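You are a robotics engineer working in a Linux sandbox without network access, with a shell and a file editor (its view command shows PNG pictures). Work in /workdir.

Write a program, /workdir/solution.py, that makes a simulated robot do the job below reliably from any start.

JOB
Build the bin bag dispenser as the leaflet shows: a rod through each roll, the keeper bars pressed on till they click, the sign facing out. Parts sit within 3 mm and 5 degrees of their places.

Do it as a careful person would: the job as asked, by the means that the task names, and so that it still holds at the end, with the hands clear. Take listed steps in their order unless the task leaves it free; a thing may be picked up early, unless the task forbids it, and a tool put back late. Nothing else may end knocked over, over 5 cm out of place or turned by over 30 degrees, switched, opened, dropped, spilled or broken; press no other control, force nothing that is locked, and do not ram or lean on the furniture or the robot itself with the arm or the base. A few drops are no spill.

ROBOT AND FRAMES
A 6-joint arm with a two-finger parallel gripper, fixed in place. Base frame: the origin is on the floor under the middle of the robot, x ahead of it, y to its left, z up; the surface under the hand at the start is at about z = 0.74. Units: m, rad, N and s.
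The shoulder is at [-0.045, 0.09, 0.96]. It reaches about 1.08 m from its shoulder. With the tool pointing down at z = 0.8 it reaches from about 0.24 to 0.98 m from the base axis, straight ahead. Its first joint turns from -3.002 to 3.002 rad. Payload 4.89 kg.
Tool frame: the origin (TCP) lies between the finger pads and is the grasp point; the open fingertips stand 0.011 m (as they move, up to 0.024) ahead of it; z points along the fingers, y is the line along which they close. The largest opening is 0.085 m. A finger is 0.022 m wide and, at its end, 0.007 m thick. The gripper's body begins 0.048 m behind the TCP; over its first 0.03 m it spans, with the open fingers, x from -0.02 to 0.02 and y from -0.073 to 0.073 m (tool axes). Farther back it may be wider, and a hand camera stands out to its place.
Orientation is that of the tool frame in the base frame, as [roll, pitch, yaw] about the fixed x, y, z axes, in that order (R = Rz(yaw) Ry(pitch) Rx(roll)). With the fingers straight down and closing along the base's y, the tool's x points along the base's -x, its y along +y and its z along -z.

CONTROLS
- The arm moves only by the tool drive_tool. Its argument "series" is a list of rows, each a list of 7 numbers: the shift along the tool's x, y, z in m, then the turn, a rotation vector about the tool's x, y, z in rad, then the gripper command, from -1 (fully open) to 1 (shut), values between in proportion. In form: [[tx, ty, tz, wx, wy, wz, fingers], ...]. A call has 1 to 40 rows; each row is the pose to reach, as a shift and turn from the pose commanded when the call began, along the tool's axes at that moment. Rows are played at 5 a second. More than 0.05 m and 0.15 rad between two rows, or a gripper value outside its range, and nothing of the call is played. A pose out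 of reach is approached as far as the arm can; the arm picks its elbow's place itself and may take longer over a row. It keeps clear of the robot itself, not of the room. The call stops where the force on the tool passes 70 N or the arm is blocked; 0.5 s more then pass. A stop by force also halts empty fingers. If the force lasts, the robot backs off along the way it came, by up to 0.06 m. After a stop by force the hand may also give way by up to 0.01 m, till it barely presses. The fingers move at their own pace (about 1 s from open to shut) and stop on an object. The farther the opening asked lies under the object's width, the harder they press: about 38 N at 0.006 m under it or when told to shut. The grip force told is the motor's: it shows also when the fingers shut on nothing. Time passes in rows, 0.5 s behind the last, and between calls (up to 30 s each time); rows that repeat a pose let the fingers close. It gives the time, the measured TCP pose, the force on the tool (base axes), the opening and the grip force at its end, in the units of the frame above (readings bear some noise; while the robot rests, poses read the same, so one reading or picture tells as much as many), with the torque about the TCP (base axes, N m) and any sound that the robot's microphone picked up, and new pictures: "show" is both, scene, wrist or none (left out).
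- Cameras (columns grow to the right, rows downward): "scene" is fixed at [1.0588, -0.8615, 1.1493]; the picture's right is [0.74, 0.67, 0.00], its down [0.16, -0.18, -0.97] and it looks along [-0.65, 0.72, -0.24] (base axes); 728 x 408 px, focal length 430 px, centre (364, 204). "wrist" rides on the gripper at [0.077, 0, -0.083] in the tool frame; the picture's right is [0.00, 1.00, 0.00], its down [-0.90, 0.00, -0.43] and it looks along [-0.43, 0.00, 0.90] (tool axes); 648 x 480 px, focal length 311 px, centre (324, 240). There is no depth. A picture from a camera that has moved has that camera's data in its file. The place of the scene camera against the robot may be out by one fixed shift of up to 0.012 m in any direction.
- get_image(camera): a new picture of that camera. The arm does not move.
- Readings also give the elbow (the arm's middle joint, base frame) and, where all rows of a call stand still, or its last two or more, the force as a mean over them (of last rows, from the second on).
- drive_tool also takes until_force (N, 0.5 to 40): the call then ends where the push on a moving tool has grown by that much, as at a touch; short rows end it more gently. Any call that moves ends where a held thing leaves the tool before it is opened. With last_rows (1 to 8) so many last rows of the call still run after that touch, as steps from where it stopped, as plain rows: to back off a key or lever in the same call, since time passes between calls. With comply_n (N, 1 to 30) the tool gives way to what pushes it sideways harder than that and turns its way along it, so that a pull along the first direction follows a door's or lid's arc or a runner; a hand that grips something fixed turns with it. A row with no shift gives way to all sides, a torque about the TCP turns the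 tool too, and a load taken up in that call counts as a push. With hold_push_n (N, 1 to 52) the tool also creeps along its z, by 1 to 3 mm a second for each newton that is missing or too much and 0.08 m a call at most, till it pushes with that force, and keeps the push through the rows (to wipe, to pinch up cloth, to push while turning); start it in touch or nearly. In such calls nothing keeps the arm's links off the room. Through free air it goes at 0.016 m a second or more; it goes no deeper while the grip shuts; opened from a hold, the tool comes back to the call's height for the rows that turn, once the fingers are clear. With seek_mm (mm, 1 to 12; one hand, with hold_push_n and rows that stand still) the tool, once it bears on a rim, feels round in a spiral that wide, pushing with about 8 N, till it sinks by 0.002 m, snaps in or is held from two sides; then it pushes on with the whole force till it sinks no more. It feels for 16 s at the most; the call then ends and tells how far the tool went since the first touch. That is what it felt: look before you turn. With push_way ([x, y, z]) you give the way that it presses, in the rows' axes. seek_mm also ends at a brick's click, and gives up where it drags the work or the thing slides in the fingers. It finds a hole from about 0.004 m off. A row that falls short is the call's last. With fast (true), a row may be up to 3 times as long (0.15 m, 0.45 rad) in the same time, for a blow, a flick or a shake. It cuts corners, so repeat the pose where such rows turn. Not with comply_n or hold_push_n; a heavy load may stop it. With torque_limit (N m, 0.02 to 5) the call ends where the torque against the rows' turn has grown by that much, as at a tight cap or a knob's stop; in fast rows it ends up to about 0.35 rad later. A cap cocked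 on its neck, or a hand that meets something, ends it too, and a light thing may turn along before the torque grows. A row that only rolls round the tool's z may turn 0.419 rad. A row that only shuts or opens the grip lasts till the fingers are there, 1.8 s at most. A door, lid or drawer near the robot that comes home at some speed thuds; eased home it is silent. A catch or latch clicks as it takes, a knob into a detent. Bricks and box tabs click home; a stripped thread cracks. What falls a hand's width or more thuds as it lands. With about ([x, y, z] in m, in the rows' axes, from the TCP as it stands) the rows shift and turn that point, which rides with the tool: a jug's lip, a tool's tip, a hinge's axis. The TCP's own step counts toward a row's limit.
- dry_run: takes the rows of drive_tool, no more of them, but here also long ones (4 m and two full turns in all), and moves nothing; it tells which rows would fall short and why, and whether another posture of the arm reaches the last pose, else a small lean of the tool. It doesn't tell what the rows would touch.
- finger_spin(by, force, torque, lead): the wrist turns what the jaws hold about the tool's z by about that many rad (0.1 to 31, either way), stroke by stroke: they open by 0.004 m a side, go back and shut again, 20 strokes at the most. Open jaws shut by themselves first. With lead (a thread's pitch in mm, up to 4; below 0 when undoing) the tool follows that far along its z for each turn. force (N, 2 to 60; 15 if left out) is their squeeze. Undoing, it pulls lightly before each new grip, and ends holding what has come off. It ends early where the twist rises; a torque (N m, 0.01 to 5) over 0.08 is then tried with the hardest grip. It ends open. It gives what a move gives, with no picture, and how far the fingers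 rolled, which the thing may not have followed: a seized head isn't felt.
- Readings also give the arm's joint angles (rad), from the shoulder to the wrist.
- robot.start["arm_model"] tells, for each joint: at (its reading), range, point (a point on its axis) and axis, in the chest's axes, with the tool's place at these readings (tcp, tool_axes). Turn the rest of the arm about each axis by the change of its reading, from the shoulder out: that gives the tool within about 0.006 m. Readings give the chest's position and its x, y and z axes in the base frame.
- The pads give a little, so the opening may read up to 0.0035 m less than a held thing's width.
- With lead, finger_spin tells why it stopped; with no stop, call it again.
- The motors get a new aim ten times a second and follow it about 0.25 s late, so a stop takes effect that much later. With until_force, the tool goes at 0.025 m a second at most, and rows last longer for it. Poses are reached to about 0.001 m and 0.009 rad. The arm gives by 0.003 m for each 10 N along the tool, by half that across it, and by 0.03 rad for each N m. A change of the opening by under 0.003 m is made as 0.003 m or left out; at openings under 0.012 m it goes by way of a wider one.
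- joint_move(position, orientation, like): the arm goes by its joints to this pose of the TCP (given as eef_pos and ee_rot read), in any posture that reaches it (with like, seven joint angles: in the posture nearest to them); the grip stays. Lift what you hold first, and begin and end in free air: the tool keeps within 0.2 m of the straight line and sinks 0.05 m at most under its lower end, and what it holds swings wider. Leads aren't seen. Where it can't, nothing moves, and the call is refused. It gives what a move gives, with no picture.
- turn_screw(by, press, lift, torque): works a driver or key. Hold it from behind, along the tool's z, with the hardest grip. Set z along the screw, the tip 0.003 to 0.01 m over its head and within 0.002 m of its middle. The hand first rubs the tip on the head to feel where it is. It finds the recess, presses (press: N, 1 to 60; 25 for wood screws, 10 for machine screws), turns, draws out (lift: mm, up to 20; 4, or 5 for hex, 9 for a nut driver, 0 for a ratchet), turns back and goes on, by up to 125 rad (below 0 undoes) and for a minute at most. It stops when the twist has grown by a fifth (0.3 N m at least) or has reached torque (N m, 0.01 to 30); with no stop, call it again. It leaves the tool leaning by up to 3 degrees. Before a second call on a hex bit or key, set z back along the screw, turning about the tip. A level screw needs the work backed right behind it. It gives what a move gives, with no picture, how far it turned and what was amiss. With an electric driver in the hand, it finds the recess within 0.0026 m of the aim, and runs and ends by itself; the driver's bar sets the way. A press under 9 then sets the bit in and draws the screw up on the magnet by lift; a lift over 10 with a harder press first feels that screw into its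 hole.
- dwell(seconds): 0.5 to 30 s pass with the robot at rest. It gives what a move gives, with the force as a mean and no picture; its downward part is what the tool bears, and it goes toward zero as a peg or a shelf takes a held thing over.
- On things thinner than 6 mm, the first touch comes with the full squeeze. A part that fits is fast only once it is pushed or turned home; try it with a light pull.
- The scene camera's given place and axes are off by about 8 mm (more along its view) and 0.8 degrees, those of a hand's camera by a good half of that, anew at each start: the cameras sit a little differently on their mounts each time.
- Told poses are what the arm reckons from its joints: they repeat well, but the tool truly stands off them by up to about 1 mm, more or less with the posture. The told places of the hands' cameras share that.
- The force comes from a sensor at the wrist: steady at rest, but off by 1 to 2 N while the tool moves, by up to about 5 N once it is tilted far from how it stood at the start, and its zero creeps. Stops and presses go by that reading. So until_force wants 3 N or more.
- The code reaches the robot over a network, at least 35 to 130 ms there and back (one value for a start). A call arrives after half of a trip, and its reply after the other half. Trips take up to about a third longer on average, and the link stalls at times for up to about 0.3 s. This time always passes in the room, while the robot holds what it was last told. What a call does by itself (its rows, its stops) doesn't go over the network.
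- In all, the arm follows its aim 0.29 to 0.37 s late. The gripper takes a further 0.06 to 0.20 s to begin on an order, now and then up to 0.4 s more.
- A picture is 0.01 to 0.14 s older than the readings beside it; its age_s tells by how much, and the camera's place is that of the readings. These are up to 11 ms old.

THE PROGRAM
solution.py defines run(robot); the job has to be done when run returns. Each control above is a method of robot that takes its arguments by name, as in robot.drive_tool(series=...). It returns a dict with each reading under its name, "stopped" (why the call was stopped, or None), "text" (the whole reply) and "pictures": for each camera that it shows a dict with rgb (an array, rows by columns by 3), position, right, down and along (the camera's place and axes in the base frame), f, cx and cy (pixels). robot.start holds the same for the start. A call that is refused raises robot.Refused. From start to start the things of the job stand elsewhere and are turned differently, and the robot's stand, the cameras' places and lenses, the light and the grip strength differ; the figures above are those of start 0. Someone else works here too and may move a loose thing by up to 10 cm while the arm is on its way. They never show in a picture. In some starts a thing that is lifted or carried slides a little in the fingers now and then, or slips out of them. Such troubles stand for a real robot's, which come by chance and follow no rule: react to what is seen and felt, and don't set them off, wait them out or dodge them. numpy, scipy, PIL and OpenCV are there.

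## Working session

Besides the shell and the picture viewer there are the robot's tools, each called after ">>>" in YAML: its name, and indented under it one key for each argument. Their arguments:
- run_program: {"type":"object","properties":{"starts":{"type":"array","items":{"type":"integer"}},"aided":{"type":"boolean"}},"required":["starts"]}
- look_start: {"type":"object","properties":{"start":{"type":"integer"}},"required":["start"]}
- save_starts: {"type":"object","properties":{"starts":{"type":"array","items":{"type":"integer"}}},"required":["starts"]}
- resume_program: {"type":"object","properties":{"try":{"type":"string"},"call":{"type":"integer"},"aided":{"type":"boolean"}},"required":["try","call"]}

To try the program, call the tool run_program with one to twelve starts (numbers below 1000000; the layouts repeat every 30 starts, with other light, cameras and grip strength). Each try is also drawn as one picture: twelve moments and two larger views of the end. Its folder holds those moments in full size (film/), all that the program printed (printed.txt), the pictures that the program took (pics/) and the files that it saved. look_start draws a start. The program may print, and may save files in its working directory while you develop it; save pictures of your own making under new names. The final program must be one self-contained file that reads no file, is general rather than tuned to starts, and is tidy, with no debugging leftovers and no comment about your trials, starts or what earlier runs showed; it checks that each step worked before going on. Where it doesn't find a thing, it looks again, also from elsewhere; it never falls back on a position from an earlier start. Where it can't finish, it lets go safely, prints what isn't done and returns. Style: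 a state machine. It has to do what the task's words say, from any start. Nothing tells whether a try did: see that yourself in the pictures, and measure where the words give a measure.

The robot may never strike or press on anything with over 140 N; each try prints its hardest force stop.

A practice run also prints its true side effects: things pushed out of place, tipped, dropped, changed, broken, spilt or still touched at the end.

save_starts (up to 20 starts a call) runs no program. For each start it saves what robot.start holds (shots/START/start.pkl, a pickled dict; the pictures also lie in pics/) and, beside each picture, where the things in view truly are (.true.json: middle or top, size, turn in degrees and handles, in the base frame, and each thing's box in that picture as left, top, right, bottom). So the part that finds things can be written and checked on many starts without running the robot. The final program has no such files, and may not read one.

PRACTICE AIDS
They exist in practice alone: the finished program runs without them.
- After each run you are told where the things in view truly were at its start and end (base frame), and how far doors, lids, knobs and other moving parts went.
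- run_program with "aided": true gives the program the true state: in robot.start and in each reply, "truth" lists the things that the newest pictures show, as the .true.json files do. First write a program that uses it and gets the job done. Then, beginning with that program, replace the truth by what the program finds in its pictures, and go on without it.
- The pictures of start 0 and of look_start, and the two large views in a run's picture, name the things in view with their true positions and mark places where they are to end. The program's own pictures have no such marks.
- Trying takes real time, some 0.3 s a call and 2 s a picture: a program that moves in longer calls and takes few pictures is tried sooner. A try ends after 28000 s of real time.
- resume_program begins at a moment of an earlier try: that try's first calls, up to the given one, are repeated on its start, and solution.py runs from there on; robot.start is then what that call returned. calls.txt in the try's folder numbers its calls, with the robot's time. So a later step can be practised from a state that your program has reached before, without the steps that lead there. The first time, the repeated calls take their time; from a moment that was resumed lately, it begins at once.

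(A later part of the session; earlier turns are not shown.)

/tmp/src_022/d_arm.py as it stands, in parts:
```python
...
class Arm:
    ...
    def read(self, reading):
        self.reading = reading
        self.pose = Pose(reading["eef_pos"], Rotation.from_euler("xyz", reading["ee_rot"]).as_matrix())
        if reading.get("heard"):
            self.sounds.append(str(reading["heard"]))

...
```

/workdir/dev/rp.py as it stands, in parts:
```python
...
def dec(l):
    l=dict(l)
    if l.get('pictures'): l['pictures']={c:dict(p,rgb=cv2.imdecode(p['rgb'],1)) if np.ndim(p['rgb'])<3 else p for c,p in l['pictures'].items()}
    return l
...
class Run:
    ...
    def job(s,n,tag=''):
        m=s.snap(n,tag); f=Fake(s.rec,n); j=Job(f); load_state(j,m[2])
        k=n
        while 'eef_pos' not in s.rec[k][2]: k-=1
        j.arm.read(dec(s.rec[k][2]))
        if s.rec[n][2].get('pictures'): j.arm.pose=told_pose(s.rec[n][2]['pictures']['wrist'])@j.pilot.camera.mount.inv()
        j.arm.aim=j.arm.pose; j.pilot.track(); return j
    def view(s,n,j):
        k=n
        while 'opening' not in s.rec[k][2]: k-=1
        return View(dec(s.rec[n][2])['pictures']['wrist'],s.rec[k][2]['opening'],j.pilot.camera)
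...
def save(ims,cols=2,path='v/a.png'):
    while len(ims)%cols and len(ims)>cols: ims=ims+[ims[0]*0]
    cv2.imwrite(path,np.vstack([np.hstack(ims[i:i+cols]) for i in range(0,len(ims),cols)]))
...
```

```bash
cd /workdir; for s in 8 9 15 16 17; do echo "--- $s"; dev/lg 22_$s | sed -n '/== SIGN/,$p' | head -24 | cut -c1-130; done
```

```text
--- 8
== SIGN 369 t 754.0 cpu 115
  seen#371 plate rack True 93/93/98 err [1.5, 0.1, -0.6] tilt 0
  seen#371 sign True 100/100/79 err [0.6, -0.6, -0.7] tilt 0
  blue 0.21
  one#373 plate rack True [0.73, 0.97, 0.97] err [0.9, 0.2, -0.6] tilt 0
    .375 t=766.3 8r 7 [0.6341, 0.1517, 0.7955] F[0.6, 0.2, 0.4] o=0.0203
  load#379 sign 100/100/93 [0.1, -0.1, 32.4] pitch 0.1 slope -0.0 err [-0.5, -0.1, -1.0] tilt 1
  load#381 sign 94/100/90 [-0.5, -0.1, 31.2] pitch 0.9 slope -0.8 err [-0.2, 0.8, 0.1] tilt 1
  one#381 base True [0.6, 0.3, 0.84] err [-0.1, -0.3, -0.6] tilt 0
  load#383 sign 100/100/91 [-0.5, 0.1, 33.3] pitch 0.9 slope -0.3 err [-0.5, 0.9, -1.4] tilt 1
  one#383 base True [0.73, 0.43, 0.84] err [-0.7, -0.2, -0.6] tilt 0
    .385 t=783.9 12r 12 [0.3501, 0.2287, 0.798] F[-0.5, 0.0, 1.5] o=0.0038 TOUCH 10
  load#386 sign 100/100/87 [0.2, 0.2, 31.7] pitch 0.4 slope -0.1 err [-0.4, -0.2, 0.2] tilt 0
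  seen#391 base False 34/98/50 err [0.5, -0.1, -0.6] tilt 0
  seen#391 base False 34/98/50 err [0.5, -0.1, -0.6] tilt 0
  seen#393 base False 40/96/48 err [0.4, -0.4, -0.6] tilt 0
  seen#393 base False 40/96/48 err [0.4, -0.4, -0.6] tilt 0
!! the base is not where it was
  find#401 base True 72/93/71 [0.424 0.314 0.751]
== SIGN 401 t 815.0 cpu 128
!! the sign is not where it was
!! there is no clear way for the hand
!! there is no clear way for the hand
!! there is no clear way for the hand
--- 9
== SIGN 383 t 762.0 cpu 118
  seen#385 plate rack True 100/100/97 err [0.9, -0.6, 0.4] tilt 0
  seen#385 sign True 100/92/98 err [-0.8, -1.1, 0.4] tilt 0
  blue 0.15
  one#387 plate rack True [0.62, 0.97, 0.95] err [1.2, 0.0, 0.4] tilt 0
    .389 t=774.9 8r 7 [0.6661, 0.266, 0.7962] F[0.1, -0.1, -0.2] o=0.0199
  load#393 sign 100/100/93 [0.2, 0.1, 31.8] pitch 0.4 slope -0.4 err [-0.5, -0.2, 0.6] tilt 1
  load#395 sign 100/100/93 [0.2, 0.1, 32.1] pitch -0.0 slope 0.5 err [0.4, 0.8, 0.0] tilt 1
  one#395 base True [0.48, 0.41, 0.86] err [-0.8, 0.2, 0.4] tilt 0
  load#397 sign 100/100/85 [0.4, 0.4, 31.4] pitch 0.5 slope -0.3 err [-0.2, 1.1, 0.7] tilt 1
  one#397 base True [0.68, 0.47, 0.86] err [0.4, 0.3, 0.4] tilt 0
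    .399 t=792.7 12r 12 [0.4561, 0.4221, 0.8031] F[-0.7, -1.0, 0.1] o=0.0044 TOUCH 8
  load#400 sign 72/100/88 [-0.1, -0.1, 29.7] pitch -1.5 slope 2.1 err [0.8, 0.3, 2.3] tilt 4
  load#403 sign 95/100/86 [-0.1, 0.3, 29.7] pitch -1.5 slope 0.3 err [0.3, -0.0, 2.0] tilt 2
  one#403 base True [0.59, 0.55, 0.86] err [0.7, 0.6, 0.4] tilt 0
    .405 t=800.6 12r 12 [0.4554, 0.4225, 0.8028] F[-1.1, -1.0, -0.1] o=0.0044 TOUCH 7
  load#406 sign 94/100/90 [-0.1, 0.0, 26.8] pitch -1.1 slope -0.2 err [0.3, -0.2, 5.0] tilt 4
!! there is no room to put the sign down
== SIGN 410 t 805.8 cpu 123
!! there is no room to put the sign down
    .414 t=817.9 14r 5 [0.6677, 0.2662, 0.7953] F[-0.2, 0.1, 0.7] o=0.004 TOUCH 14
  fallen#425 sign True plate rack [0.666 0.266 0.764] [0.01 0.   1.  ] err [-0.1, -0.6, 0.4] tilt 0
== SIGN 425 t 842.8 cpu 128
  seen#427 plate rack True 100/100/97 err [1.3, -0.7, 0.4] tilt 0
--- 15
== SIGN 365 t 738.6 cpu 109
  seen#367 plate rack True 100/100/96 err [-0.1, 0.2, 1.0] tilt 0
  seen#367 sign True 100/100/64 err [0.0, -0.1, 0.9] tilt 0
  blue 0.28
  grip sign [-0.     0.05   0.049] [-0.42 -0.38 -0.83] cpu 110
  one#369 plate rack True [0.77, 0.96, 0.96] err [0.7, 0.7, 1.0] tilt 0
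    .371 t=751.4 8r 7 [0.759, 0.2356, 0.7958] F[0.0, -0.5, -1.5] o=0.0176
  load#375 sign 86/100/74 [-24.4, -0.2, 53.6] pitch -34.3 slope -0.2 err [0.4, -0.9, 0.7] tilt 2
  load#377 sign 100/100/91 [-24.4, -0.2, 53.5] pitch -34.3 slope 89.8 err [0.7, 0.5, 0.7] tilt 90
  one#377 plate rack True [1.0, 1.0, 0.95] err [-0.1, -0.9, 1.0] tilt 0
  load#379 sign 100/71/89 [-28.9, -0.2, 55.9] pitch -32.5 slope 88.4 err [0.7, -0.3, -0.6] tilt 88
  one#379 plate rack True [0.93, 1.0, 0.95] err [-0.1, -1.1, 1.0] tilt 0
    .381 t=765.7 12r 5 [0.6382, 0.2504, 0.875] F[-1.9, 1.2, -0.4] o=0.0041 TOUCH 11
  load#382 sign 100/100/89 [-29.0, -0.2, 55.0] pitch -32.1 slope 89.7 err [0.2, 0.5, 0.7] tilt 90
== SIGN 385 t 770.3 cpu 110
  seen#387 sign True 67/36/71 err [-12.3, 1.7, -0.3] tilt 90
  blue 0.29
  one#389 sign False [0.11, 0.0, 0.8] err [-12.3, 1.7, -0.3] tilt 90
  seen#391 sign True 70/63/77 err [-7.5, -0.2, 1.7] tilt 90
  one#393 sign False [0.17, 0.0, 0.81] err [-7.5, -0.2, 1.7] tilt 90
    .395 t=791.1 8r 7 [0.6403, 0.2425, 0.8292] F[-2.7, 1.2, -0.1] o=0.0196
!! the fingers did not shut on the sign
== SIGN 399 t 796.5 cpu 111
  seen#401 sign True 70/36/73 err [-11.9, -1.9, 1.1] tilt 90
--- 16
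== SIGN 362 t 695.1 cpu 101
  seen#364 plate rack True 100/100/98 err [1.1, 0.7, 0.6] tilt 0
  seen#364 sign True 100/100/81 err [0.4, 0.6, 0.6] tilt 0
  blue 0.24
  one#366 plate rack True [0.78, 0.85, 0.96] err [1.5, -0.3, 0.6] tilt 0
    .368 t=707.0 8r 7 [0.6973, 0.2916, 0.7973] F[-1.1, 0.4, 0.2] o=0.02
  load#372 sign 60/66/93 [-2.9, -0.2, 34.0] pitch -1.1 slope 1.0 err [1.1, 0.8, -0.4] tilt 1
  load#374 sign 96/100/94 [-1.7, 0.5, 32.6] pitch 0.4 slope -1.6 err [-0.6, -0.3, 0.3] tilt 1
  one#374 base True [0.57, 0.44, 0.87] err [0.5, 0.6, 0.6] tilt 0
  load#376 sign 91/100/97 [-1.6, 0.4, 30.9] pitch 0.3 slope -0.1 err [0.2, -0.6, 2.7] tilt 1
  one#376 base True [0.57, 0.5, 0.87] err [1.1, 1.0, 0.6] tilt 0
    .378 t=723.5 11r 12 [0.4213, 0.3887, 0.8042] F[-1.2, -0.3, 0.5] o=0.0041 TOUCH 6
  load#379 sign 88/100/93 [-0.8, 0.6, 27.0] pitch 3.7 slope -4.2 err [-0.4, -1.7, 6.0] tilt 4
!! there is no room to put the sign down
== SIGN 383 t 728.3 cpu 105
!! there is no room to put the sign down
    .387 t=738.6 14r 5 [0.6963, 0.2901, 0.8112] F[-0.7, -0.2, 0.1] o=0.0041 TOUCH 10
  fallen#398 sign True plate rack [0.699 0.291 0.765] [ 0. -0.  1.] err [1.2, -0.2, 0.6] tilt 0
== SIGN 398 t 762.4 cpu 109
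  seen#400 plate rack True 97/97/97 err [1.7, 0.7, 0.6] tilt 0
  seen#400 sign True 100/100/73 err [1.1, -0.1, 0.6] tilt 0
  blue 0.23
  one#402 plate rack True [0.54, 0.97, 0.95] err [2.0, -0.0, 0.6] tilt 0
    .404 t=778.7 8r 7 [0.6975, 0.2911, 0.7967] F[-1.7, 0.1, -0.2] o=0.02
--- 17
== SIGN 476 t 976.3 cpu 177
  seen#478 plate rack True 100/100/98 err [0.2, -0.4, 0.0] tilt 0
  seen#478 sign True 100/85/96 err [-0.5, -0.4, 0.0] tilt 0
  blue 0.19
  one#480 plate rack True [0.74, 0.92, 0.95] err [0.4, -0.1, 0.0] tilt 0
    .482 t=989.2 8r 7 [0.671, 0.3534, 0.7958] F[-0.8, 0.6, 0.2] o=0.0205
  load#486 sign 100/100/97 [-0.7, -0.0, 31.4] pitch 0.2 slope -0.4 err [-0.9, -0.3, 0.6] tilt 0
  load#488 sign 100/100/99 [-0.5, 0.0, 31.4] pitch 0.1 slope 0.2 err [-1.4, 0.2, 0.1] tilt 0
  one#488 base True [0.48, 0.38, 0.86] err [-0.0, -0.6, 0.0] tilt 0
  load#490 sign 100/100/97 [-0.7, 0.1, 30.8] pitch 0.8 slope -0.6 err [-1.4, 0.8, 1.4] tilt 0
  one#490 base True [0.58, 0.36, 0.87] err [1.9, -0.1, 0.0] tilt 0
    .492 t=1007.6 11r 12 [0.3544, 0.425, 0.7975] F[-1.2, 0.3, 0.6] o=0.004 TOUCH 9
  load#493 sign 100/100/93 [-0.4, -0.1, 29.0] pitch 1.3 slope -0.7 err [-0.6, 0.4, 2.6] tilt 1
  seen#498 base False 34/100/68 err [0.1, -0.5, 0.0] tilt 0
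  seen#498 base False 34/100/70 err [0.1, -0.5, 0.0] tilt 0
  seen#500 base False 39/100/64 err [0.5, -0.4, 0.0] tilt 0
  seen#500 base False 40/100/64 err [0.5, -0.4, 0.0] tilt 0
!! the base is not where it was
  find#508 base True 75/97/84 [0.437 0.501 0.752]
== SIGN 508 t 1039.0 cpu 194
  seen#510 base True 76/100/97 err [0.2, -0.1, 0.0] tilt 0
  seen#510 sign True 100/100/96 err [-0.2, 0.8, 0.0] tilt 0
  blue 0.28
!! there is no room to take the sign
```

```bash
cd /workdir; python - <<'E'
exec(open('dev/rp.py').read())
a=Run('22_9'); 
ims=[]
for r,n in (('22_9',397),('22_9',400),('22_9',406),('22_8',391)):
    a=Run(r); j=a.job(n); v=a.view(n,j)
    im=cv2.cvtColor(np.asarray(dec(a.rec[n][2])['pictures']['wrist']['rgb']),cv2.COLOR_RGB2BGR)
    ims.append(im)
save(ims)
E
```

```text
(no output)
```

View /workdir/v/a.png

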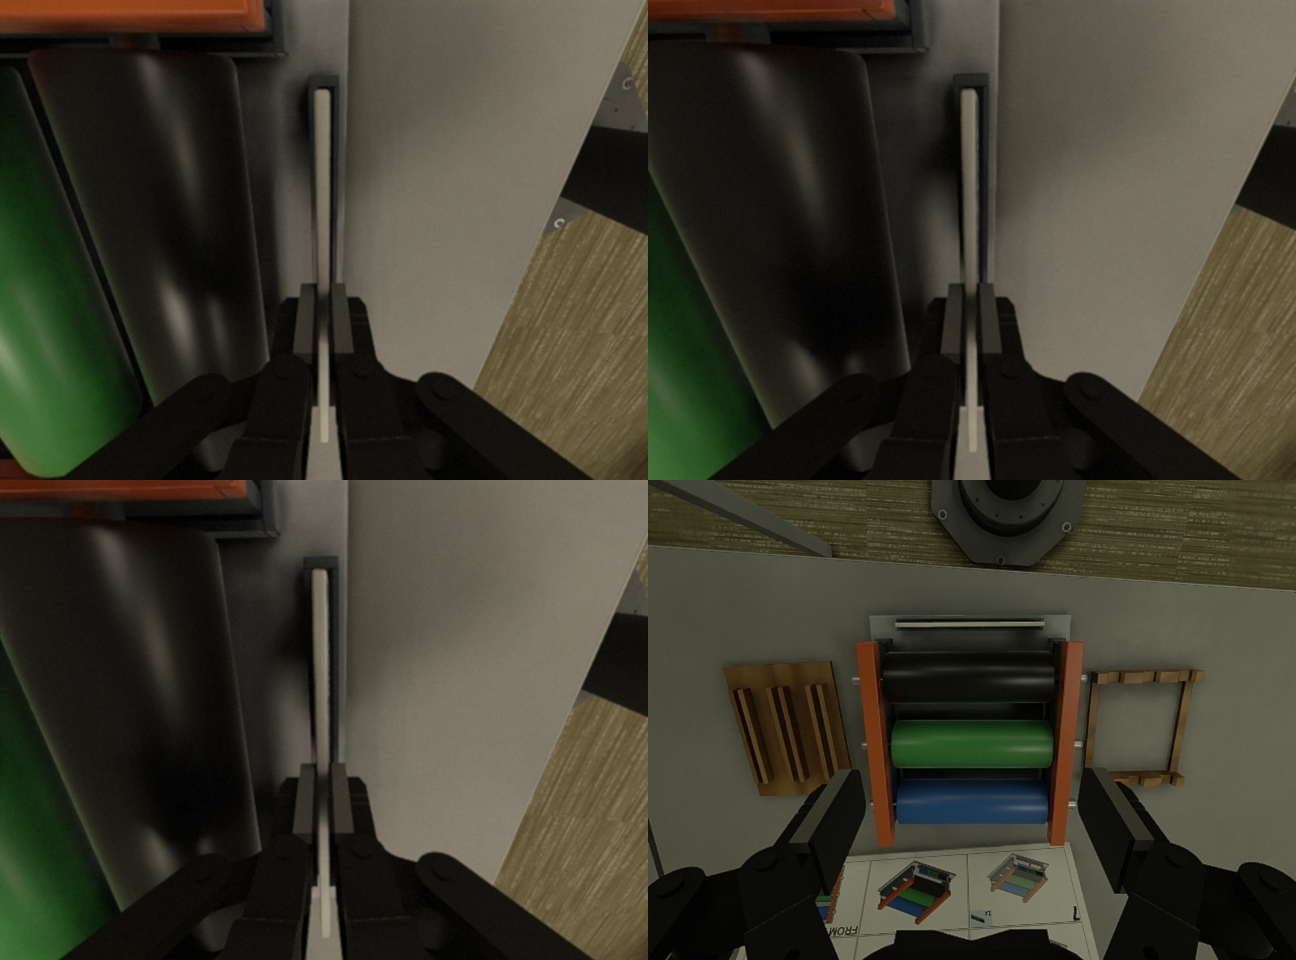

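```bash
cd /workdir; ALL=1 dev/lg 22_12 | grep -B7 -A3 -m1 '!!' | cut -c1-200; echo; dev/lg 22_12 | sed -n '/!!/,$p' | grep -vE 'one#|load#' | head -70 | cut -c1-130
```

```text
    .95 t=190.4 3r  [0.1962, 0.523, 0.805] F[-0.3, -0.1, 0.1] o=0.0117
    .96 t=191.9 4r  [0.1966, 0.5235, 0.8341] F[0.3, 0.1, 0.2] o=0.0117
  load#97 rod 36/73/96 [-33.3, 0.0, 31.8] pitch -25.4 slope 0.2 err [-0.9, 0.7, 0.4] tilt 90
    .98 t=199.0 23r  [0.5008, 0.3327, 1.0302] F[-0.3, -0.6, -0.1] o=0.0117
  seen#99 plate rack True 90/96/80 err [-1.3, -1.1, 1.5] tilt 0
  seen#99 blue roll True 100/100/93 err [-0.8, -1.0, 1.3] tilt 90
    .100 t=204.6 28r  [0.2903, 0.1092, 0.97] F[2.0, -1.2, -0.5] o=0.0117 out of reach:row 21 (row 21: the arm would meet the robot's body; short by 0.021 m 
!! the arm was held up on its way
    .102 t=213.7 34r  [0.2661, 0.5734, 0.8252] F[-0.3, -1.2, 0.0] o=0.0117
    .103 t=217.4 14r 5 [0.2664, 0.5732, 0.7766] F[-0.6, -0.5, 1.0] o=0.0117 TOUCH 14
    .104 t=218.7 1r  [0.2663, 0.5731, 0.7767] F[-0.9, -0.7, 0.3] o=0.0216

!! the arm was held up on its way
    .103 t=217.4 14r 5 [0.2664, 0.5732, 0.7766] F[-0.6, -0.5, 1.0] o=0.0117 TOUCH 14
  fallen#114 rod True heap [0.225 0.545 0.766] [-0.  0.  1.] err [0.5, 1.9, 5.7] tilt 90
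== THREAD 114 t 245.6 cpu 55
  glint#116 None at 545.3 err [0.5, 1.9, 5.7] tilt 90
  glint#118 None at 545.3 err [0.5, 1.9, 5.7] tilt 90
!! the rod is not where it was
  fallen#126 rod True heap [0.225 0.545 0.766] [-0.  0.  1.] err [0.5, 1.9, 5.7] tilt 90
== THREAD 126 t 271.9 cpu 58
  glint#128 None at 545.3 err [0.5, 1.9, 5.7] tilt 90
  glint#130 None at 545.3 err [0.5, 1.9, 5.7] tilt 90
!! the rod is not where it was
  fallen#138 rod True heap [0.225 0.545 0.766] [-0.  0.  1.] err [0.5, 1.9, 5.7] tilt 90
== THREAD 138 t 297.9 cpu 61
  glint#140 -0.7 at 545.3 err [0.5, 1.9, 5.7] tilt 90
  glint#144 5.5 at 546.6 err [-0.1, -1.9, 6.3] tilt 90
!! the rod is not under the hand
== THREAD 144 t 311.5 cpu 62
  glint#146 0.8 at 543.4 err [-0.1, 3.6, 6.3] tilt 90
    .150 t=325.5 8r 7 [0.2554, 0.5683, 0.7754] F[-0.8, -0.8, 0.5] o=0.0216
  seen#156 plate rack True 82/96/77 err [-0.8, -1.9, 1.5] tilt 0
  seen#156 blue roll True 98/100/95 err [-0.5, -1.8, 1.3] tilt 90
    .163 t=355.1 8r 6 [0.681, 0.3928, 0.7974] F[0.1, -1.2, -2.4] o=0.0117
  pushed False
    .165 t=361.5 28r 8 [0.591, 0.3288, 0.7971] F[0.2, -1.7, -1.6] o=0.0117
  seen#170 plate rack True 80/100/81 err [-1.1, -1.4, 1.5] tilt 0
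  seen#170 blue roll True 100/98/94 err [-0.8, -2.0, 1.3] tilt 90
  glint#170 None at 64.9 err [0.1, 8.7, 0.6] tilt 90
  seen#172 plate rack True 78/100/79 err [-1.4, -1.8, 1.5] tilt 0
  seen#172 blue roll True 100/99/93 err [-1.1, -2.0, 1.3] tilt 90
  glint#172 None at 64.9 err [0.4, 8.7, 0.6] tilt 90
!! the rod is not where it was
  fallen#180 rod False blue roll [0.552 0.308 0.779] [-0. -0.  1.] err [0.4, 8.7, 0.6] tilt 90
  fallen#188 rod False blue roll [0.552 0.308 0.779] [-0. -0.  1.] err [0.4, 8.7, 0.6] tilt 90
  fallen#204 rod False blue roll [0.552 0.308 0.779] [-0. -0.  1.] err [0.4, 8.7, 0.6] tilt 90
== THREAD 204 t 439.1 cpu 79
  seen#206 rod rest True 70/73/77 err [0.3, 0.7, 1.5] tilt 0
    .210 t=457.5 8r 7 [0.2166, 0.4918, 0.7784] F[-0.7, 0.1, 1.1] o=0.0224
  seen#216 plate rack True 88/96/76 err [-1.2, -1.6, 1.5] tilt 0
  seen#216 blue roll True 100/100/95 err [-0.9, -1.7, 1.3] tilt 90
    .217 t=473.1 25r  [0.2903, 0.1058, 0.9658] F[2.2, -2.3, -1.1] o=0.0117 out of reach:row 18 (row 18: the arm would meet the rob
!! the arm was held up on its way
    .220 t=485.7 14r 5 [0.2878, 0.5448, 0.7783] F[-0.1, -0.6, 1.3] o=0.0117 TOUCH 14
  fallen#231 rod True heap [0.25  0.514 0.766] [-0. -0.  1.] err [0.4, 2.9, 5.9] tilt 90
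  fallen#239 rod False blue roll [0.552 0.308 0.779] [-0. -0.  1.] err [0.2, 8.4, 0.6] tilt 90
  fallen#247 rod False blue roll [0.552 0.308 0.779] [-0. -0.  1.] err [0.2, 8.4, 0.6] tilt 90
  fallen#263 rod False blue roll [0.552 0.308 0.779] [-0. -0.  1.] err [0.2, 8.4, 0.6] tilt 90
== THREAD 263 t 582.3 cpu 97
  glint#265 0.0 at 513.6 err [0.4, 2.9, 5.9] tilt 90
    .269 t=600.7 8r 7 [0.2166, 0.4873, 0.7738] F[-0.3, -0.5, 0.5] o=0.022
  seen#275 plate rack True 81/96/74 err [-0.9, -1.5, 1.5] tilt 0
  seen#275 blue roll True 100/100/95 err [-0.8, -1.5, 1.3] tilt 90
    .276 t=617.2 25r  [0.2901, 0.1093, 0.9677] F[1.8, -0.6, -1.0] o=0.0117 out of reach:row 18 (row 18: the arm would meet the rob
!! the arm was held up on its way
    .279 t=629.4 14r 5 [0.2848, 0.5428, 0.7828] F[-1.2, -1.5, -0.9] o=0.0117 TOUCH 13
  fallen#290 rod True heap [0.245 0.511 0.766] [-0.   -0.01  1.  ] err [-0.9, -1.6, 6.3] tilt 90
  fallen#298 rod False blue roll [0.552 0.308 0.779] [-0. -0.  1.] err [0.1, 8.2, 0.6] tilt 90
  fallen#306 rod False blue roll [0.552 0.308 0.779] [-0. -0.  1.] err [0.1, 8.2, 0.6] tilt 90
  fallen#322 rod False blue roll [0.552 0.308 0.779] [-0. -0.  1.] err [0.1, 8.2, 0.6] tilt 90
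== THREAD 322 t 724.8 cpu 113
```

```bash
cd /workdir; python - <<'E'
exec(open('dev/rp.py').read())
a=Run('22_12'); 
print([ (k,v) for k,v in a.rec[100][2].items() if k.startswith('out')], a.rec[100][2]['joint angles'], a.rec[100][2]['ee_rot'])
ims=[]
for n in (116,118,170,172):
    im=cv2.cvtColor(np.asarray(dec(a.rec[n][2])['pictures']['wrist']['rgb']),cv2.COLOR_RGB2BGR)
    ims.append(im)
save(ims)
E
dev/lg 22_12 150 165 | cut -c1-130
```

```text
[('out of reach, approached as far as the arm can', "row 21 (row 21: the arm would meet the robot's body; short by 0.021 m and 0.0 rad)")] [-0.892, -0.52, 0.0, 2.463, 1.094, 1.082, -1.522] [2.222, 0.276, -2.874]
    .150 t=325.5 8r 7 [0.2554, 0.5683, 0.7754] F[-0.8, -0.8, 0.5] o=0.0216
  load#154 rod 91/61/98 [-35.3, 0.3, 29.9] pitch 21.4 slope -0.2 err [-0.2, 7.9, 0.3] tilt 90
  seen#156 plate rack True 82/96/77 err [-0.8, -1.9, 1.5] tilt 0
  seen#156 blue roll True 98/100/95 err [-0.5, -1.8, 1.3] tilt 90
  load#159 rod 91/40/99 [-35.3, 0.2, 30.3] pitch 21.3 slope 0.1 err [0.4, 9.0, 0.2] tilt 90
  load#161 rod 92/60/99 [-35.4, 0.2, 30.4] pitch 21.3 slope 0.1 err [0.9, 8.6, -0.2] tilt 90
    .163 t=355.1 8r 6 [0.681, 0.3928, 0.7974] F[0.1, -1.2, -2.4] o=0.0117
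  pushed False
    .165 t=361.5 28r 8 [0.591, 0.3288, 0.7971] F[0.2, -1.7, -1.6] o=0.0117
```

View /workdir/v/a.png

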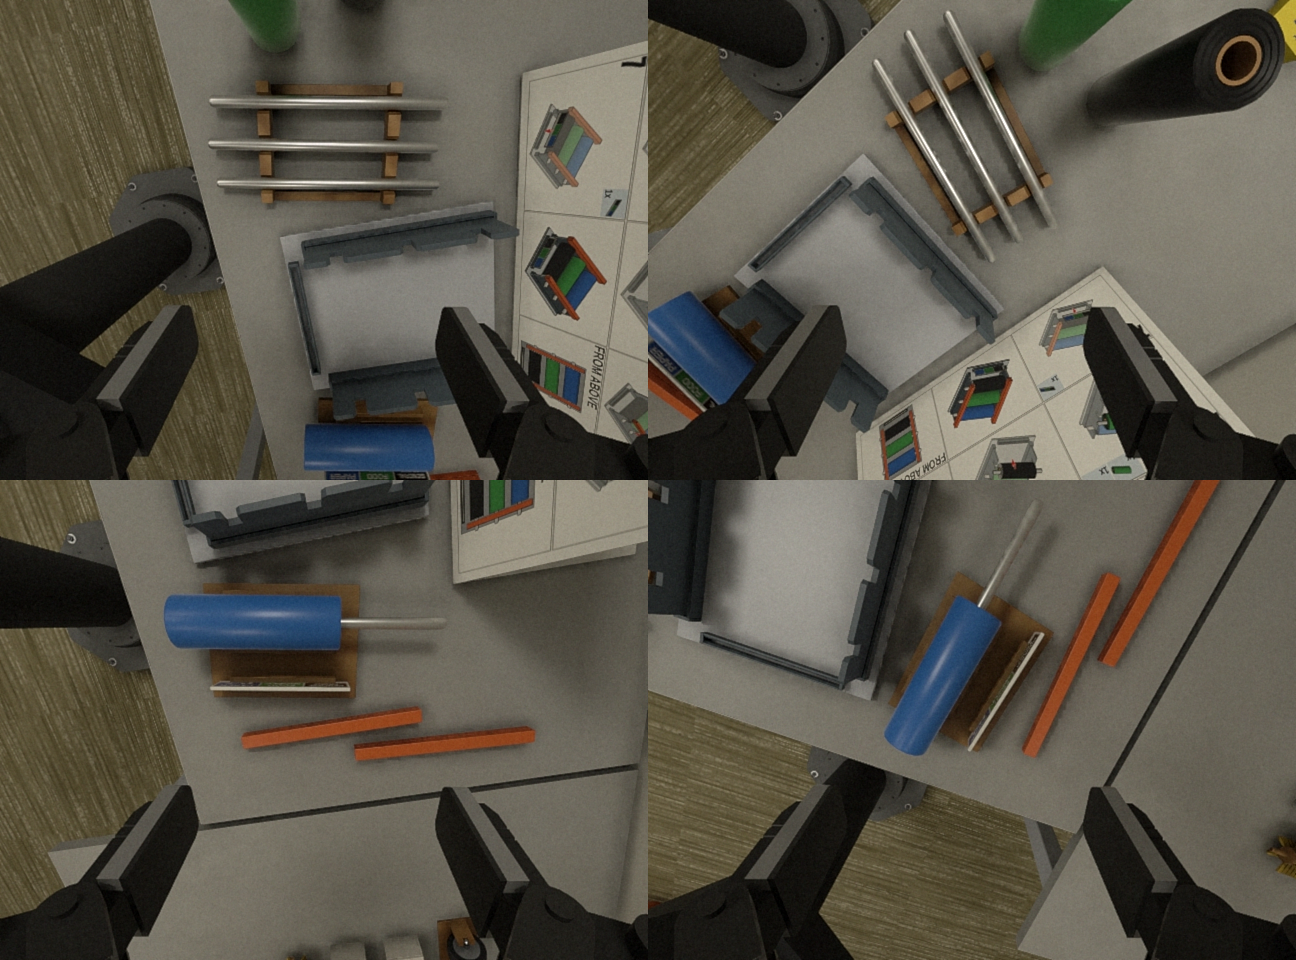

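```bash
cd /workdir; dev/lg 22_13 | grep -B4 -A48 -m1 '!!' | cut -c1-130; echo ------; dev/lg 22_14 | grep -B8 -A16 -m1 '!!' | cut -c1-130
```

```text
  one#90 blue roll True [0.85, 0.94, 0.88] err [0.2, -0.1, -0.4] tilt 0
    .92 t=169.9 8r 7 [0.3393, 0.7967, 0.8768] F[0.7, -1.8, -1.0] o=0.0705
  load#96 blue roll 77/72/87 [-38.3, 0.2, 38.0] pitch 40.3 slope -89.0 err [2.3, -0.5, -0.9] tilt 0
    .97 t=179.4 29r  [0.3664, 0.7307, 1.0903] F[0.7, -1.2, -0.8] o=0.0029 heard:thud STOP stopped in row 7: the held thing left th
!! the part has slipped out of the fingers
  find#106 blue roll False  [0.    0.    0.822]
  fallen#106 blue roll True heap [0.383 0.911 0.766] [0.16 0.   0.99] err [-0.6, -0.1, 0.1] tilt 90
== LAY 106 t 199.0 cpu 49
  seen#108 blue roll True 92/100/92 err [-0.9, 0.4, 1.1] tilt 90
  grip blue roll [-0.001  0.002  0.009] [-0.23  0.31 -0.92] cpu 50
  one#110 blue roll True [0.79, 0.79, 0.92] err [-0.7, -0.4, -0.2] tilt 90
    .112 t=219.4 8r 7 [0.3837, 0.9084, 0.774] F[0.4, -1.1, -0.1] o=0.0705
  load#116 blue roll 69/68/87 [1.0, -0.1, 8.2] pitch -11.1 slope 0.1 err [-0.7, -0.9, 1.4] tilt 90
  load#118 blue roll 63/58/82 [1.0, -0.0, 8.3] pitch -11.3 slope 0.2 err [-0.6, -0.9, 0.7] tilt 90
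  one#118 plate rack True [0.91, 0.95, 0.94] err [-1.0, -0.2, 0.1] tilt 0
    .120 t=243.8 11r 4.5 [0.6302, 0.3061, 0.7921] F[0.0, -0.1, -1.3] o=0.0511 TOUCH 10
  seen#125 plate rack True 100/100/80 err [-0.4, 0.1, 0.1] tilt 0
  seen#125 blue roll True 97/100/96 err [0.5, -0.1, -0.1] tilt 90
== THREAD 125 t 253.1 cpu 57
  seen#127 rod rest True 69/58/82 err [-0.4, 1.7, 0.1] tilt 0
  one#129 rod rest True [0.78, 0.66, 0.94] err [-0.4, 1.6, 0.1] tilt 0
    .131 t=265.4 8r 7 [0.3245, 0.6094, 0.7729] F[0.0, 0.2, 1.2] o=0.0224
  load#135 rod 82/100/97 [-30.1, 0.1, 31.8] pitch 29.9 slope -0.1 err [0.7, 0.8, 0.1] tilt 90
  seen#137 plate rack True 100/100/77 err [-0.4, 0.0, 0.1] tilt 0
  seen#137 blue roll True 100/97/92 err [0.4, -0.3, -0.1] tilt 90
  load#140 rod 91/100/95 [-30.1, 0.1, 34.1] pitch 31.3 slope -1.4 err [-0.5, 0.0, 0.4] tilt 91
  load#142 rod 93/92/94 [-30.1, 0.1, 34.1] pitch 31.3 slope 0.2 err [0.1, -0.0, 0.2] tilt 90
    .144 t=290.1 8r 6 [0.484, 0.1421, 0.7956] F[-0.2, -1.0, -0.2] o=0.0116
  pushed False
    .146 t=296.5 28r 8 [0.5576, 0.2246, 0.795] F[-0.2, -0.7, -0.1] o=0.0116
  seen#151 plate rack True 100/79/84 err [-0.6, -0.4, 0.1] tilt 0
  seen#151 blue roll True 100/99/98 err [0.2, -0.3, -0.1] tilt 90
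  glint#151 -0.5 at -65.0 err [0.1, -0.9, 0.3] tilt 90
== CENTRE 151 t 304.1 cpu 61
  grip rod [ 0.    -0.108  0.016] [ 0.17  0.18 -0.97] cpu 62
  one#153 plate rack True [0.54, 0.96, 0.86] err [-1.2, -0.4, 0.1] tilt 0
    .155 t=312.8 8r 7 [0.5156, 0.1751, 0.7933] F[0.0, -0.9, 1.2] o=0.0256
    .158 t=319.2 17r 8 [0.5585, 0.2251, 0.7966] F[-0.4, 0.1, -0.7] o=0.0116
  seen#163 plate rack True 100/100/88 err [-0.3, -0.2, 0.1] tilt 0
  seen#163 blue roll True 98/97/98 err [0.5, -0.4, -0.1] tilt 90
  glint#163 1.0 at 0.2 err [-0.3, -0.9, 0.6] tilt 90
== HANG 163 t 327.4 cpu 62
  grip blue roll [0.    0.    0.012] [ 0.  0. -1.] cpu 62
  one#165 plate rack True [0.74, 0.63, 0.92] err [-0.4, -0.0, 0.1] tilt 0
    .167 t=335.8 8r 7 [0.6304, 0.3055, 0.7943] F[-0.6, -0.3, 1.1] o=0.0619
  load#171 blue roll 92/52/93 [0.7, -0.1, 11.9] pitch 1.2 slope -1.2 err [0.5, -0.6, 0.4] tilt 90
  load#173 blue roll 84/63/92 [1.3, 0.1, 11.0] pitch -0.0 slope 1.5 err [0.4, -0.2, 1.6] tilt 91
  one#173 base True [0.99, 0.97, 0.99] err [0.1, 0.3, 0.1] tilt 0
  load#175 blue roll 80/64/93 [1.4, -0.1, 11.0] pitch 0.1 slope 0.0 err [1.0, -0.8, 1.6] tilt 90
  one#175 base True [0.81, 0.99, 0.99] err [0.4, -0.0, 0.1] tilt 0
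    .177 t=357.4 9r 5 [0.4056, 0.503, 0.8068] F[-0.6, -0.2, -0.6] o=0.0507
    .179 t=360.2 2r 4 [0.4066, 0.5032, 0.8045] F[-0.4, 0.2, -0.6] o=0.0507 TOUCH 2
  seen#184 base True 92/100/98 err [0.3, 0.2, 0.1] tilt 0
------
  glint#308 -0.2 at 0.0 err [0.7, 0.4, 0.0] tilt 90
== KEEPER 308 t 621.7 cpu 98
  seen#310 base True 90/77/89 err [0.2, 2.1, 0.0] tilt 0
  seen#310 side plate True 70/100/98 err [0.3, 0.4, 0.0] tilt 0
  seen#312 keeper bar True 100/100/89 err [-0.3, 0.8, 0.3] tilt 0
  one#314 keeper bar True [1.0, 1.0, 0.96] err [0.4, 1.0, 0.3] tilt 0
    .316 t=636.0 8r 7 [0.8246, 0.1062, 0.7694] F[-0.4, -0.4, 0.6] o=0.0324
    .319 t=640.3 4r  [0.8247, 0.1061, 0.8295] F[-0.2, -0.2, -0.3] o=0.0 STOP stopped in row 4: the held thing left the tool; the c
!! the part has slipped out of the fingers
  find#330 keeper bar True 95/100/81 [0.841 0.131 0.748]
  fallen#330 keeper bar True table [0.841 0.131 0.748] [0. 0. 1.] err [-0.8, 0.8, 0.3] tilt 0
== KEEPER 330 t 665.1 cpu 103
  seen#332 base True 88/79/89 err [0.2, 2.0, 0.0] tilt 0
  seen#332 side plate True 73/100/95 err [0.3, 0.3, 0.0] tilt 0
  seen#334 keeper bar True 100/100/97 err [-0.8, 0.8, 0.3] tilt 0
!! the keeper bar is not where it was
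  find#344 keeper bar True 98/100/82 [0.841 0.131 0.748]
  fallen#344 keeper bar True table [0.841 0.131 0.748] [0. 0. 1.] err [-0.6, 0.7, 0.3] tilt 0
== KEEPER 344 t 706.9 cpu 108
  seen#346 base True 87/87/92 err [0.2, 1.8, 0.0] tilt 0
  seen#346 side plate True 73/100/96 err [0.4, 0.4, 0.0] tilt 0
  seen#348 keeper bar True 100/100/97 err [-0.8, 0.9, 0.3] tilt 0
!! the keeper bar is not where it was
  find#358 keeper bar True 96/100/82 [0.841 0.131 0.748]
  fallen#358 keeper bar True table [0.841 0.131 0.748] [0. 0. 1.] err [-0.7, 0.8, 0.3] tilt 0
```

```bash
cd /workdir; dev/lg 22_13 | grep -B12 -A28 -m1 'missed the bore' | cut -c1-130; for s in 9 15 17 8; do echo "--- $s"; dev/lg 22_$s | grep -B5 -A3 -m1 '!!' | cut -c1-150; done
```

```text
  seen#203 green roll True 100/97/98 err [-0.1, 0.1, -0.1] tilt 90
== THREAD 203 t 411.9 cpu 78
  seen#205 rod rest True 62/71/82 err [-0.4, 1.5, 0.1] tilt 0
  one#207 rod rest True [0.77, 0.7, 0.95] err [-0.3, 1.3, 0.1] tilt 0
    .209 t=423.2 8r 7 [0.2957, 0.6384, 0.7817] F[-0.4, -0.3, 1.1] o=0.0224
  load#213 rod 69/71/99 [-29.8, 0.1, 41.2] pitch 29.9 slope -0.3 err [0.2, 0.0, -0.4] tilt 90
  seen#215 plate rack True 100/100/73 err [-0.6, -0.1, 0.1] tilt 0
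  seen#215 green roll True 100/98/94 err [-0.2, -0.2, -0.1] tilt 90
  load#218 rod 29/85/62 [-34.3, -0.5, 44.0] pitch 25.1 slope 4.8 err [0.0, 5.9, 7.7] tilt 101
  load#220 rod 32/71/65 [-29.9, -0.9, 46.8] pitch 28.0 slope -2.7 err [0.5, 2.8, 3.2] tilt 104
    .222 t=449.4 8r 6 [0.4669, 0.1249, 0.8087] F[-1.2, -0.8, 0.1] o=0.0116
  pushed True
!! the rod missed the bore
== THREAD 227 t 454.4 cpu 85
  seen#229 plate rack True 97/80/74 err [-0.8, -0.0, 0.1] tilt 0
  seen#229 green roll True 85/97/86 err [0.1, -0.7, -0.1] tilt 90
  load#232 rod 34/85/79 [-37.3, -1.5, 51.2] pitch 26.1 slope -3.0 err [1.7, 11.4, 1.5] tilt 105
  load#234 rod 49/85/74 [-32.5, -1.1, 54.4] pitch 29.0 slope -3.0 err [1.3, 9.2, -2.9] tilt 103
    .236 t=475.4 8r 6 [0.4766, 0.1359, 0.8142] F[-0.4, -0.6, -0.1] o=0.0116
  pushed False
    .238 t=481.9 28r 8 [0.5498, 0.2179, 0.8137] F[-1.3, -0.7, 0.3] o=0.0116
  seen#243 plate rack True 100/96/91 err [-0.8, 0.0, 0.1] tilt 0
  seen#243 green roll False 52/12/29 err [-0.4, -126.2, 7.9] tilt 84
  seen#243 green roll False 55/8/30 err [-0.3, -123.2, 7.9] tilt 84
  seen#245 plate rack True 100/95/90 err [-0.8, -0.0, 0.1] tilt 0
  seen#245 green roll False 51/37/23 err [-0.5, -129.0, 7.9] tilt 84
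  seen#245 green roll False 54/38/23 err [-0.6, -129.1, 7.9] tilt 84
!! the green roll is not where it was
  find#253 green roll False  [0.    0.    0.822]
  fallen#253 green roll True heap [0.715 0.401 0.774] [-0.01 -0.11  0.99] err [0.1, -0.1, 0.1] tilt 84
  fallen#261 rod True heap [0.575 0.246 0.755] [-0.    0.02  1.  ] err [-0.7, -4.2, 3.0] tilt 90
== LAY 261 t 538.1 cpu 98
  seen#263 green roll True 59/65/96 err [-1.1, -0.1, 3.4] tilt 84
  grip green roll [-0.     0.     0.009] [-0.09 -0.1  -0.99] cpu 99
  one#265 green roll True [0.82, 0.87, 0.99] err [0.2, -0.4, 0.1] tilt 84
    .267 t=553.5 8r 7 [0.7157, 0.4006, 0.7835] F[-0.7, -0.4, 1.0] o=0.0705
  load#271 green roll 65/44/95 [0.1, 0.2, 8.4] pitch -0.8 slope -7.3 err [-0.2, -1.0, 0.7] tilt 84
  load#273 green roll 88/60/95 [-0.2, 0.0, 8.9] pitch -1.8 slope 0.9 err [-0.2, -0.5, 0.3] tilt 91
  one#273 plate rack True [1.0, 0.95, 0.72] err [-0.9, -0.2, 0.1] tilt 0
    .275 t=569.1 11r 4.5 [0.629, 0.3059, 0.7922] F[-0.6, -0.3, 1.2] o=0.0503 TOUCH 11
  seen#280 plate rack True 100/100/80 err [-0.5, 0.1, 0.1] tilt 0
--- 9
  seen#201 green roll True 97/99/99 err [-0.2, 0.3, 0.2] tilt 90
== THREAD 201 t 392.8 cpu 74
  seen#203 rod rest True 48/77/75 err [-0.2, 0.4, 0.4] tilt 0
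  one#205 rod rest True [0.74, 0.72, 0.94] err [-0.9, 0.3, 0.4] tilt 0
    .207 t=404.6 8r 7 [0.276, 0.6461, 0.7771] F[0.6, 0.0, 0.1] o=0.0224
!! the rod sits askew in the fingers
== THREAD 214 t 413.0 cpu 77
  seen#216 plate rack True 100/100/76 err [-0.5, 0.1, 0.4] tilt 0
  seen#216 green roll True 95/100/96 err [-0.4, -0.4, 0.2] tilt 90
--- 15
  seen#204 green roll True 100/90/98 err [0.2, -0.0, -0.2] tilt 90
  glint#204 None at 0.0 err [0.3, -1.4, 0.4] tilt 90
  seen#206 plate rack True 100/100/84 err [-0.4, -0.9, 1.0] tilt 0
  seen#206 green roll True 100/91/98 err [-0.0, -0.3, -0.2] tilt 90
  glint#206 None at 0.0 err [0.0, -1.6, 0.4] tilt 90
!! the rod is not where it was
  fallen#214 rod False green roll [0.661 0.24  0.778] [0. 0. 1.] err [0.0, -1.6, 0.4] tilt 90
  fallen#222 rod True green roll [0.661 0.24  0.778] [0. 0. 1.] err [0.0, -1.6, 0.4] tilt 90
== HANG 222 t 447.1 cpu 73
--- 17
  load#143 blue roll 94/67/92 [0.8, 0.2, 11.4] pitch 0.5 slope 0.1 err [-1.0, -0.5, 1.6] tilt 90
  one#143 base True [0.75, 0.76, 0.99] err [-0.4, -1.5, 0.0] tilt 0
    .145 t=297.9 9r 5 [0.4983, 0.5565, 0.8067] F[-0.6, 0.2, -0.8] o=0.0515
    .147 t=300.1 1r 4 [0.4986, 0.5563, 0.8044] F[0.0, 0.6, 1.3] o=0.0515
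  gone ['rod rest']
!! no longer in its place: rod rest
  find#160 rod rest True 67/66/54 [0.295 0.654 0.751]
  fallen#168 rod True heap [0.272 0.688 0.763] [-0.    0.01  1.  ] err [0.5, 2.4, 3.4] tilt 90
  fallen#176 rod True heap [0.315 0.621 0.764] [-0.   -0.01  1.  ] err [-1.0, -1.4, 3.6] tilt 90
--- 8
== HANG 125 t 248.1 cpu 50
  grip blue roll [0.    0.    0.012] [ 0.  0. -1.] cpu 50
  one#127 plate rack True [0.6, 0.67, 0.94] err [0.5, 0.3, -0.6] tilt 0
    .129 t=256.6 8r 7 [0.5692, 0.1824, 0.7935] F[0.5, 0.0, 0.5] o=0.0623
    .131 t=260.1 3r  [0.569, 0.1824, 0.8239] F[0.1, -0.4, 0.2] o=0.0343 STOP stopped in row 3: the held thing left the tool; the commande
!! the arm was held up on its way
  find#142 blue roll False  [0.    0.    0.821]
  fallen#142 blue roll True plate rack [0.572 0.18  0.781] [0. 0. 1.] err [0.4, 0.4, -0.8] tilt 90
  fallen#150 rod True blue roll [0.571 0.179 0.777] [0. 0. 1.] err [-0.3, -1.8, -1.4] tilt 90
```

```bash
cd /workdir; python - <<'E'
exec(open('dev/rp.py').read())
ims=[]
for r,n in (('22_13',213),('22_13',218),('22_13',220),('22_13',140),('22_12',159),('22_9',211)):
    a=Run(r)
    while not a.rec[n][2].get('pictures'): n+=1
    im=cv2.cvtColor(np.asarray(dec(a.rec[n][2])['pictures']['wrist']['rgb']),cv2.COLOR_RGB2BGR)
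    im=cv2.resize(im[:,174:474],None,fx=1.4,fy=1.4); cv2.putText(im,f'{r} {n}',(5,18),0,0.6,(0,255,255),2)
    ims.append(im)
save(ims,3)
E
```

```text
(no output)
```

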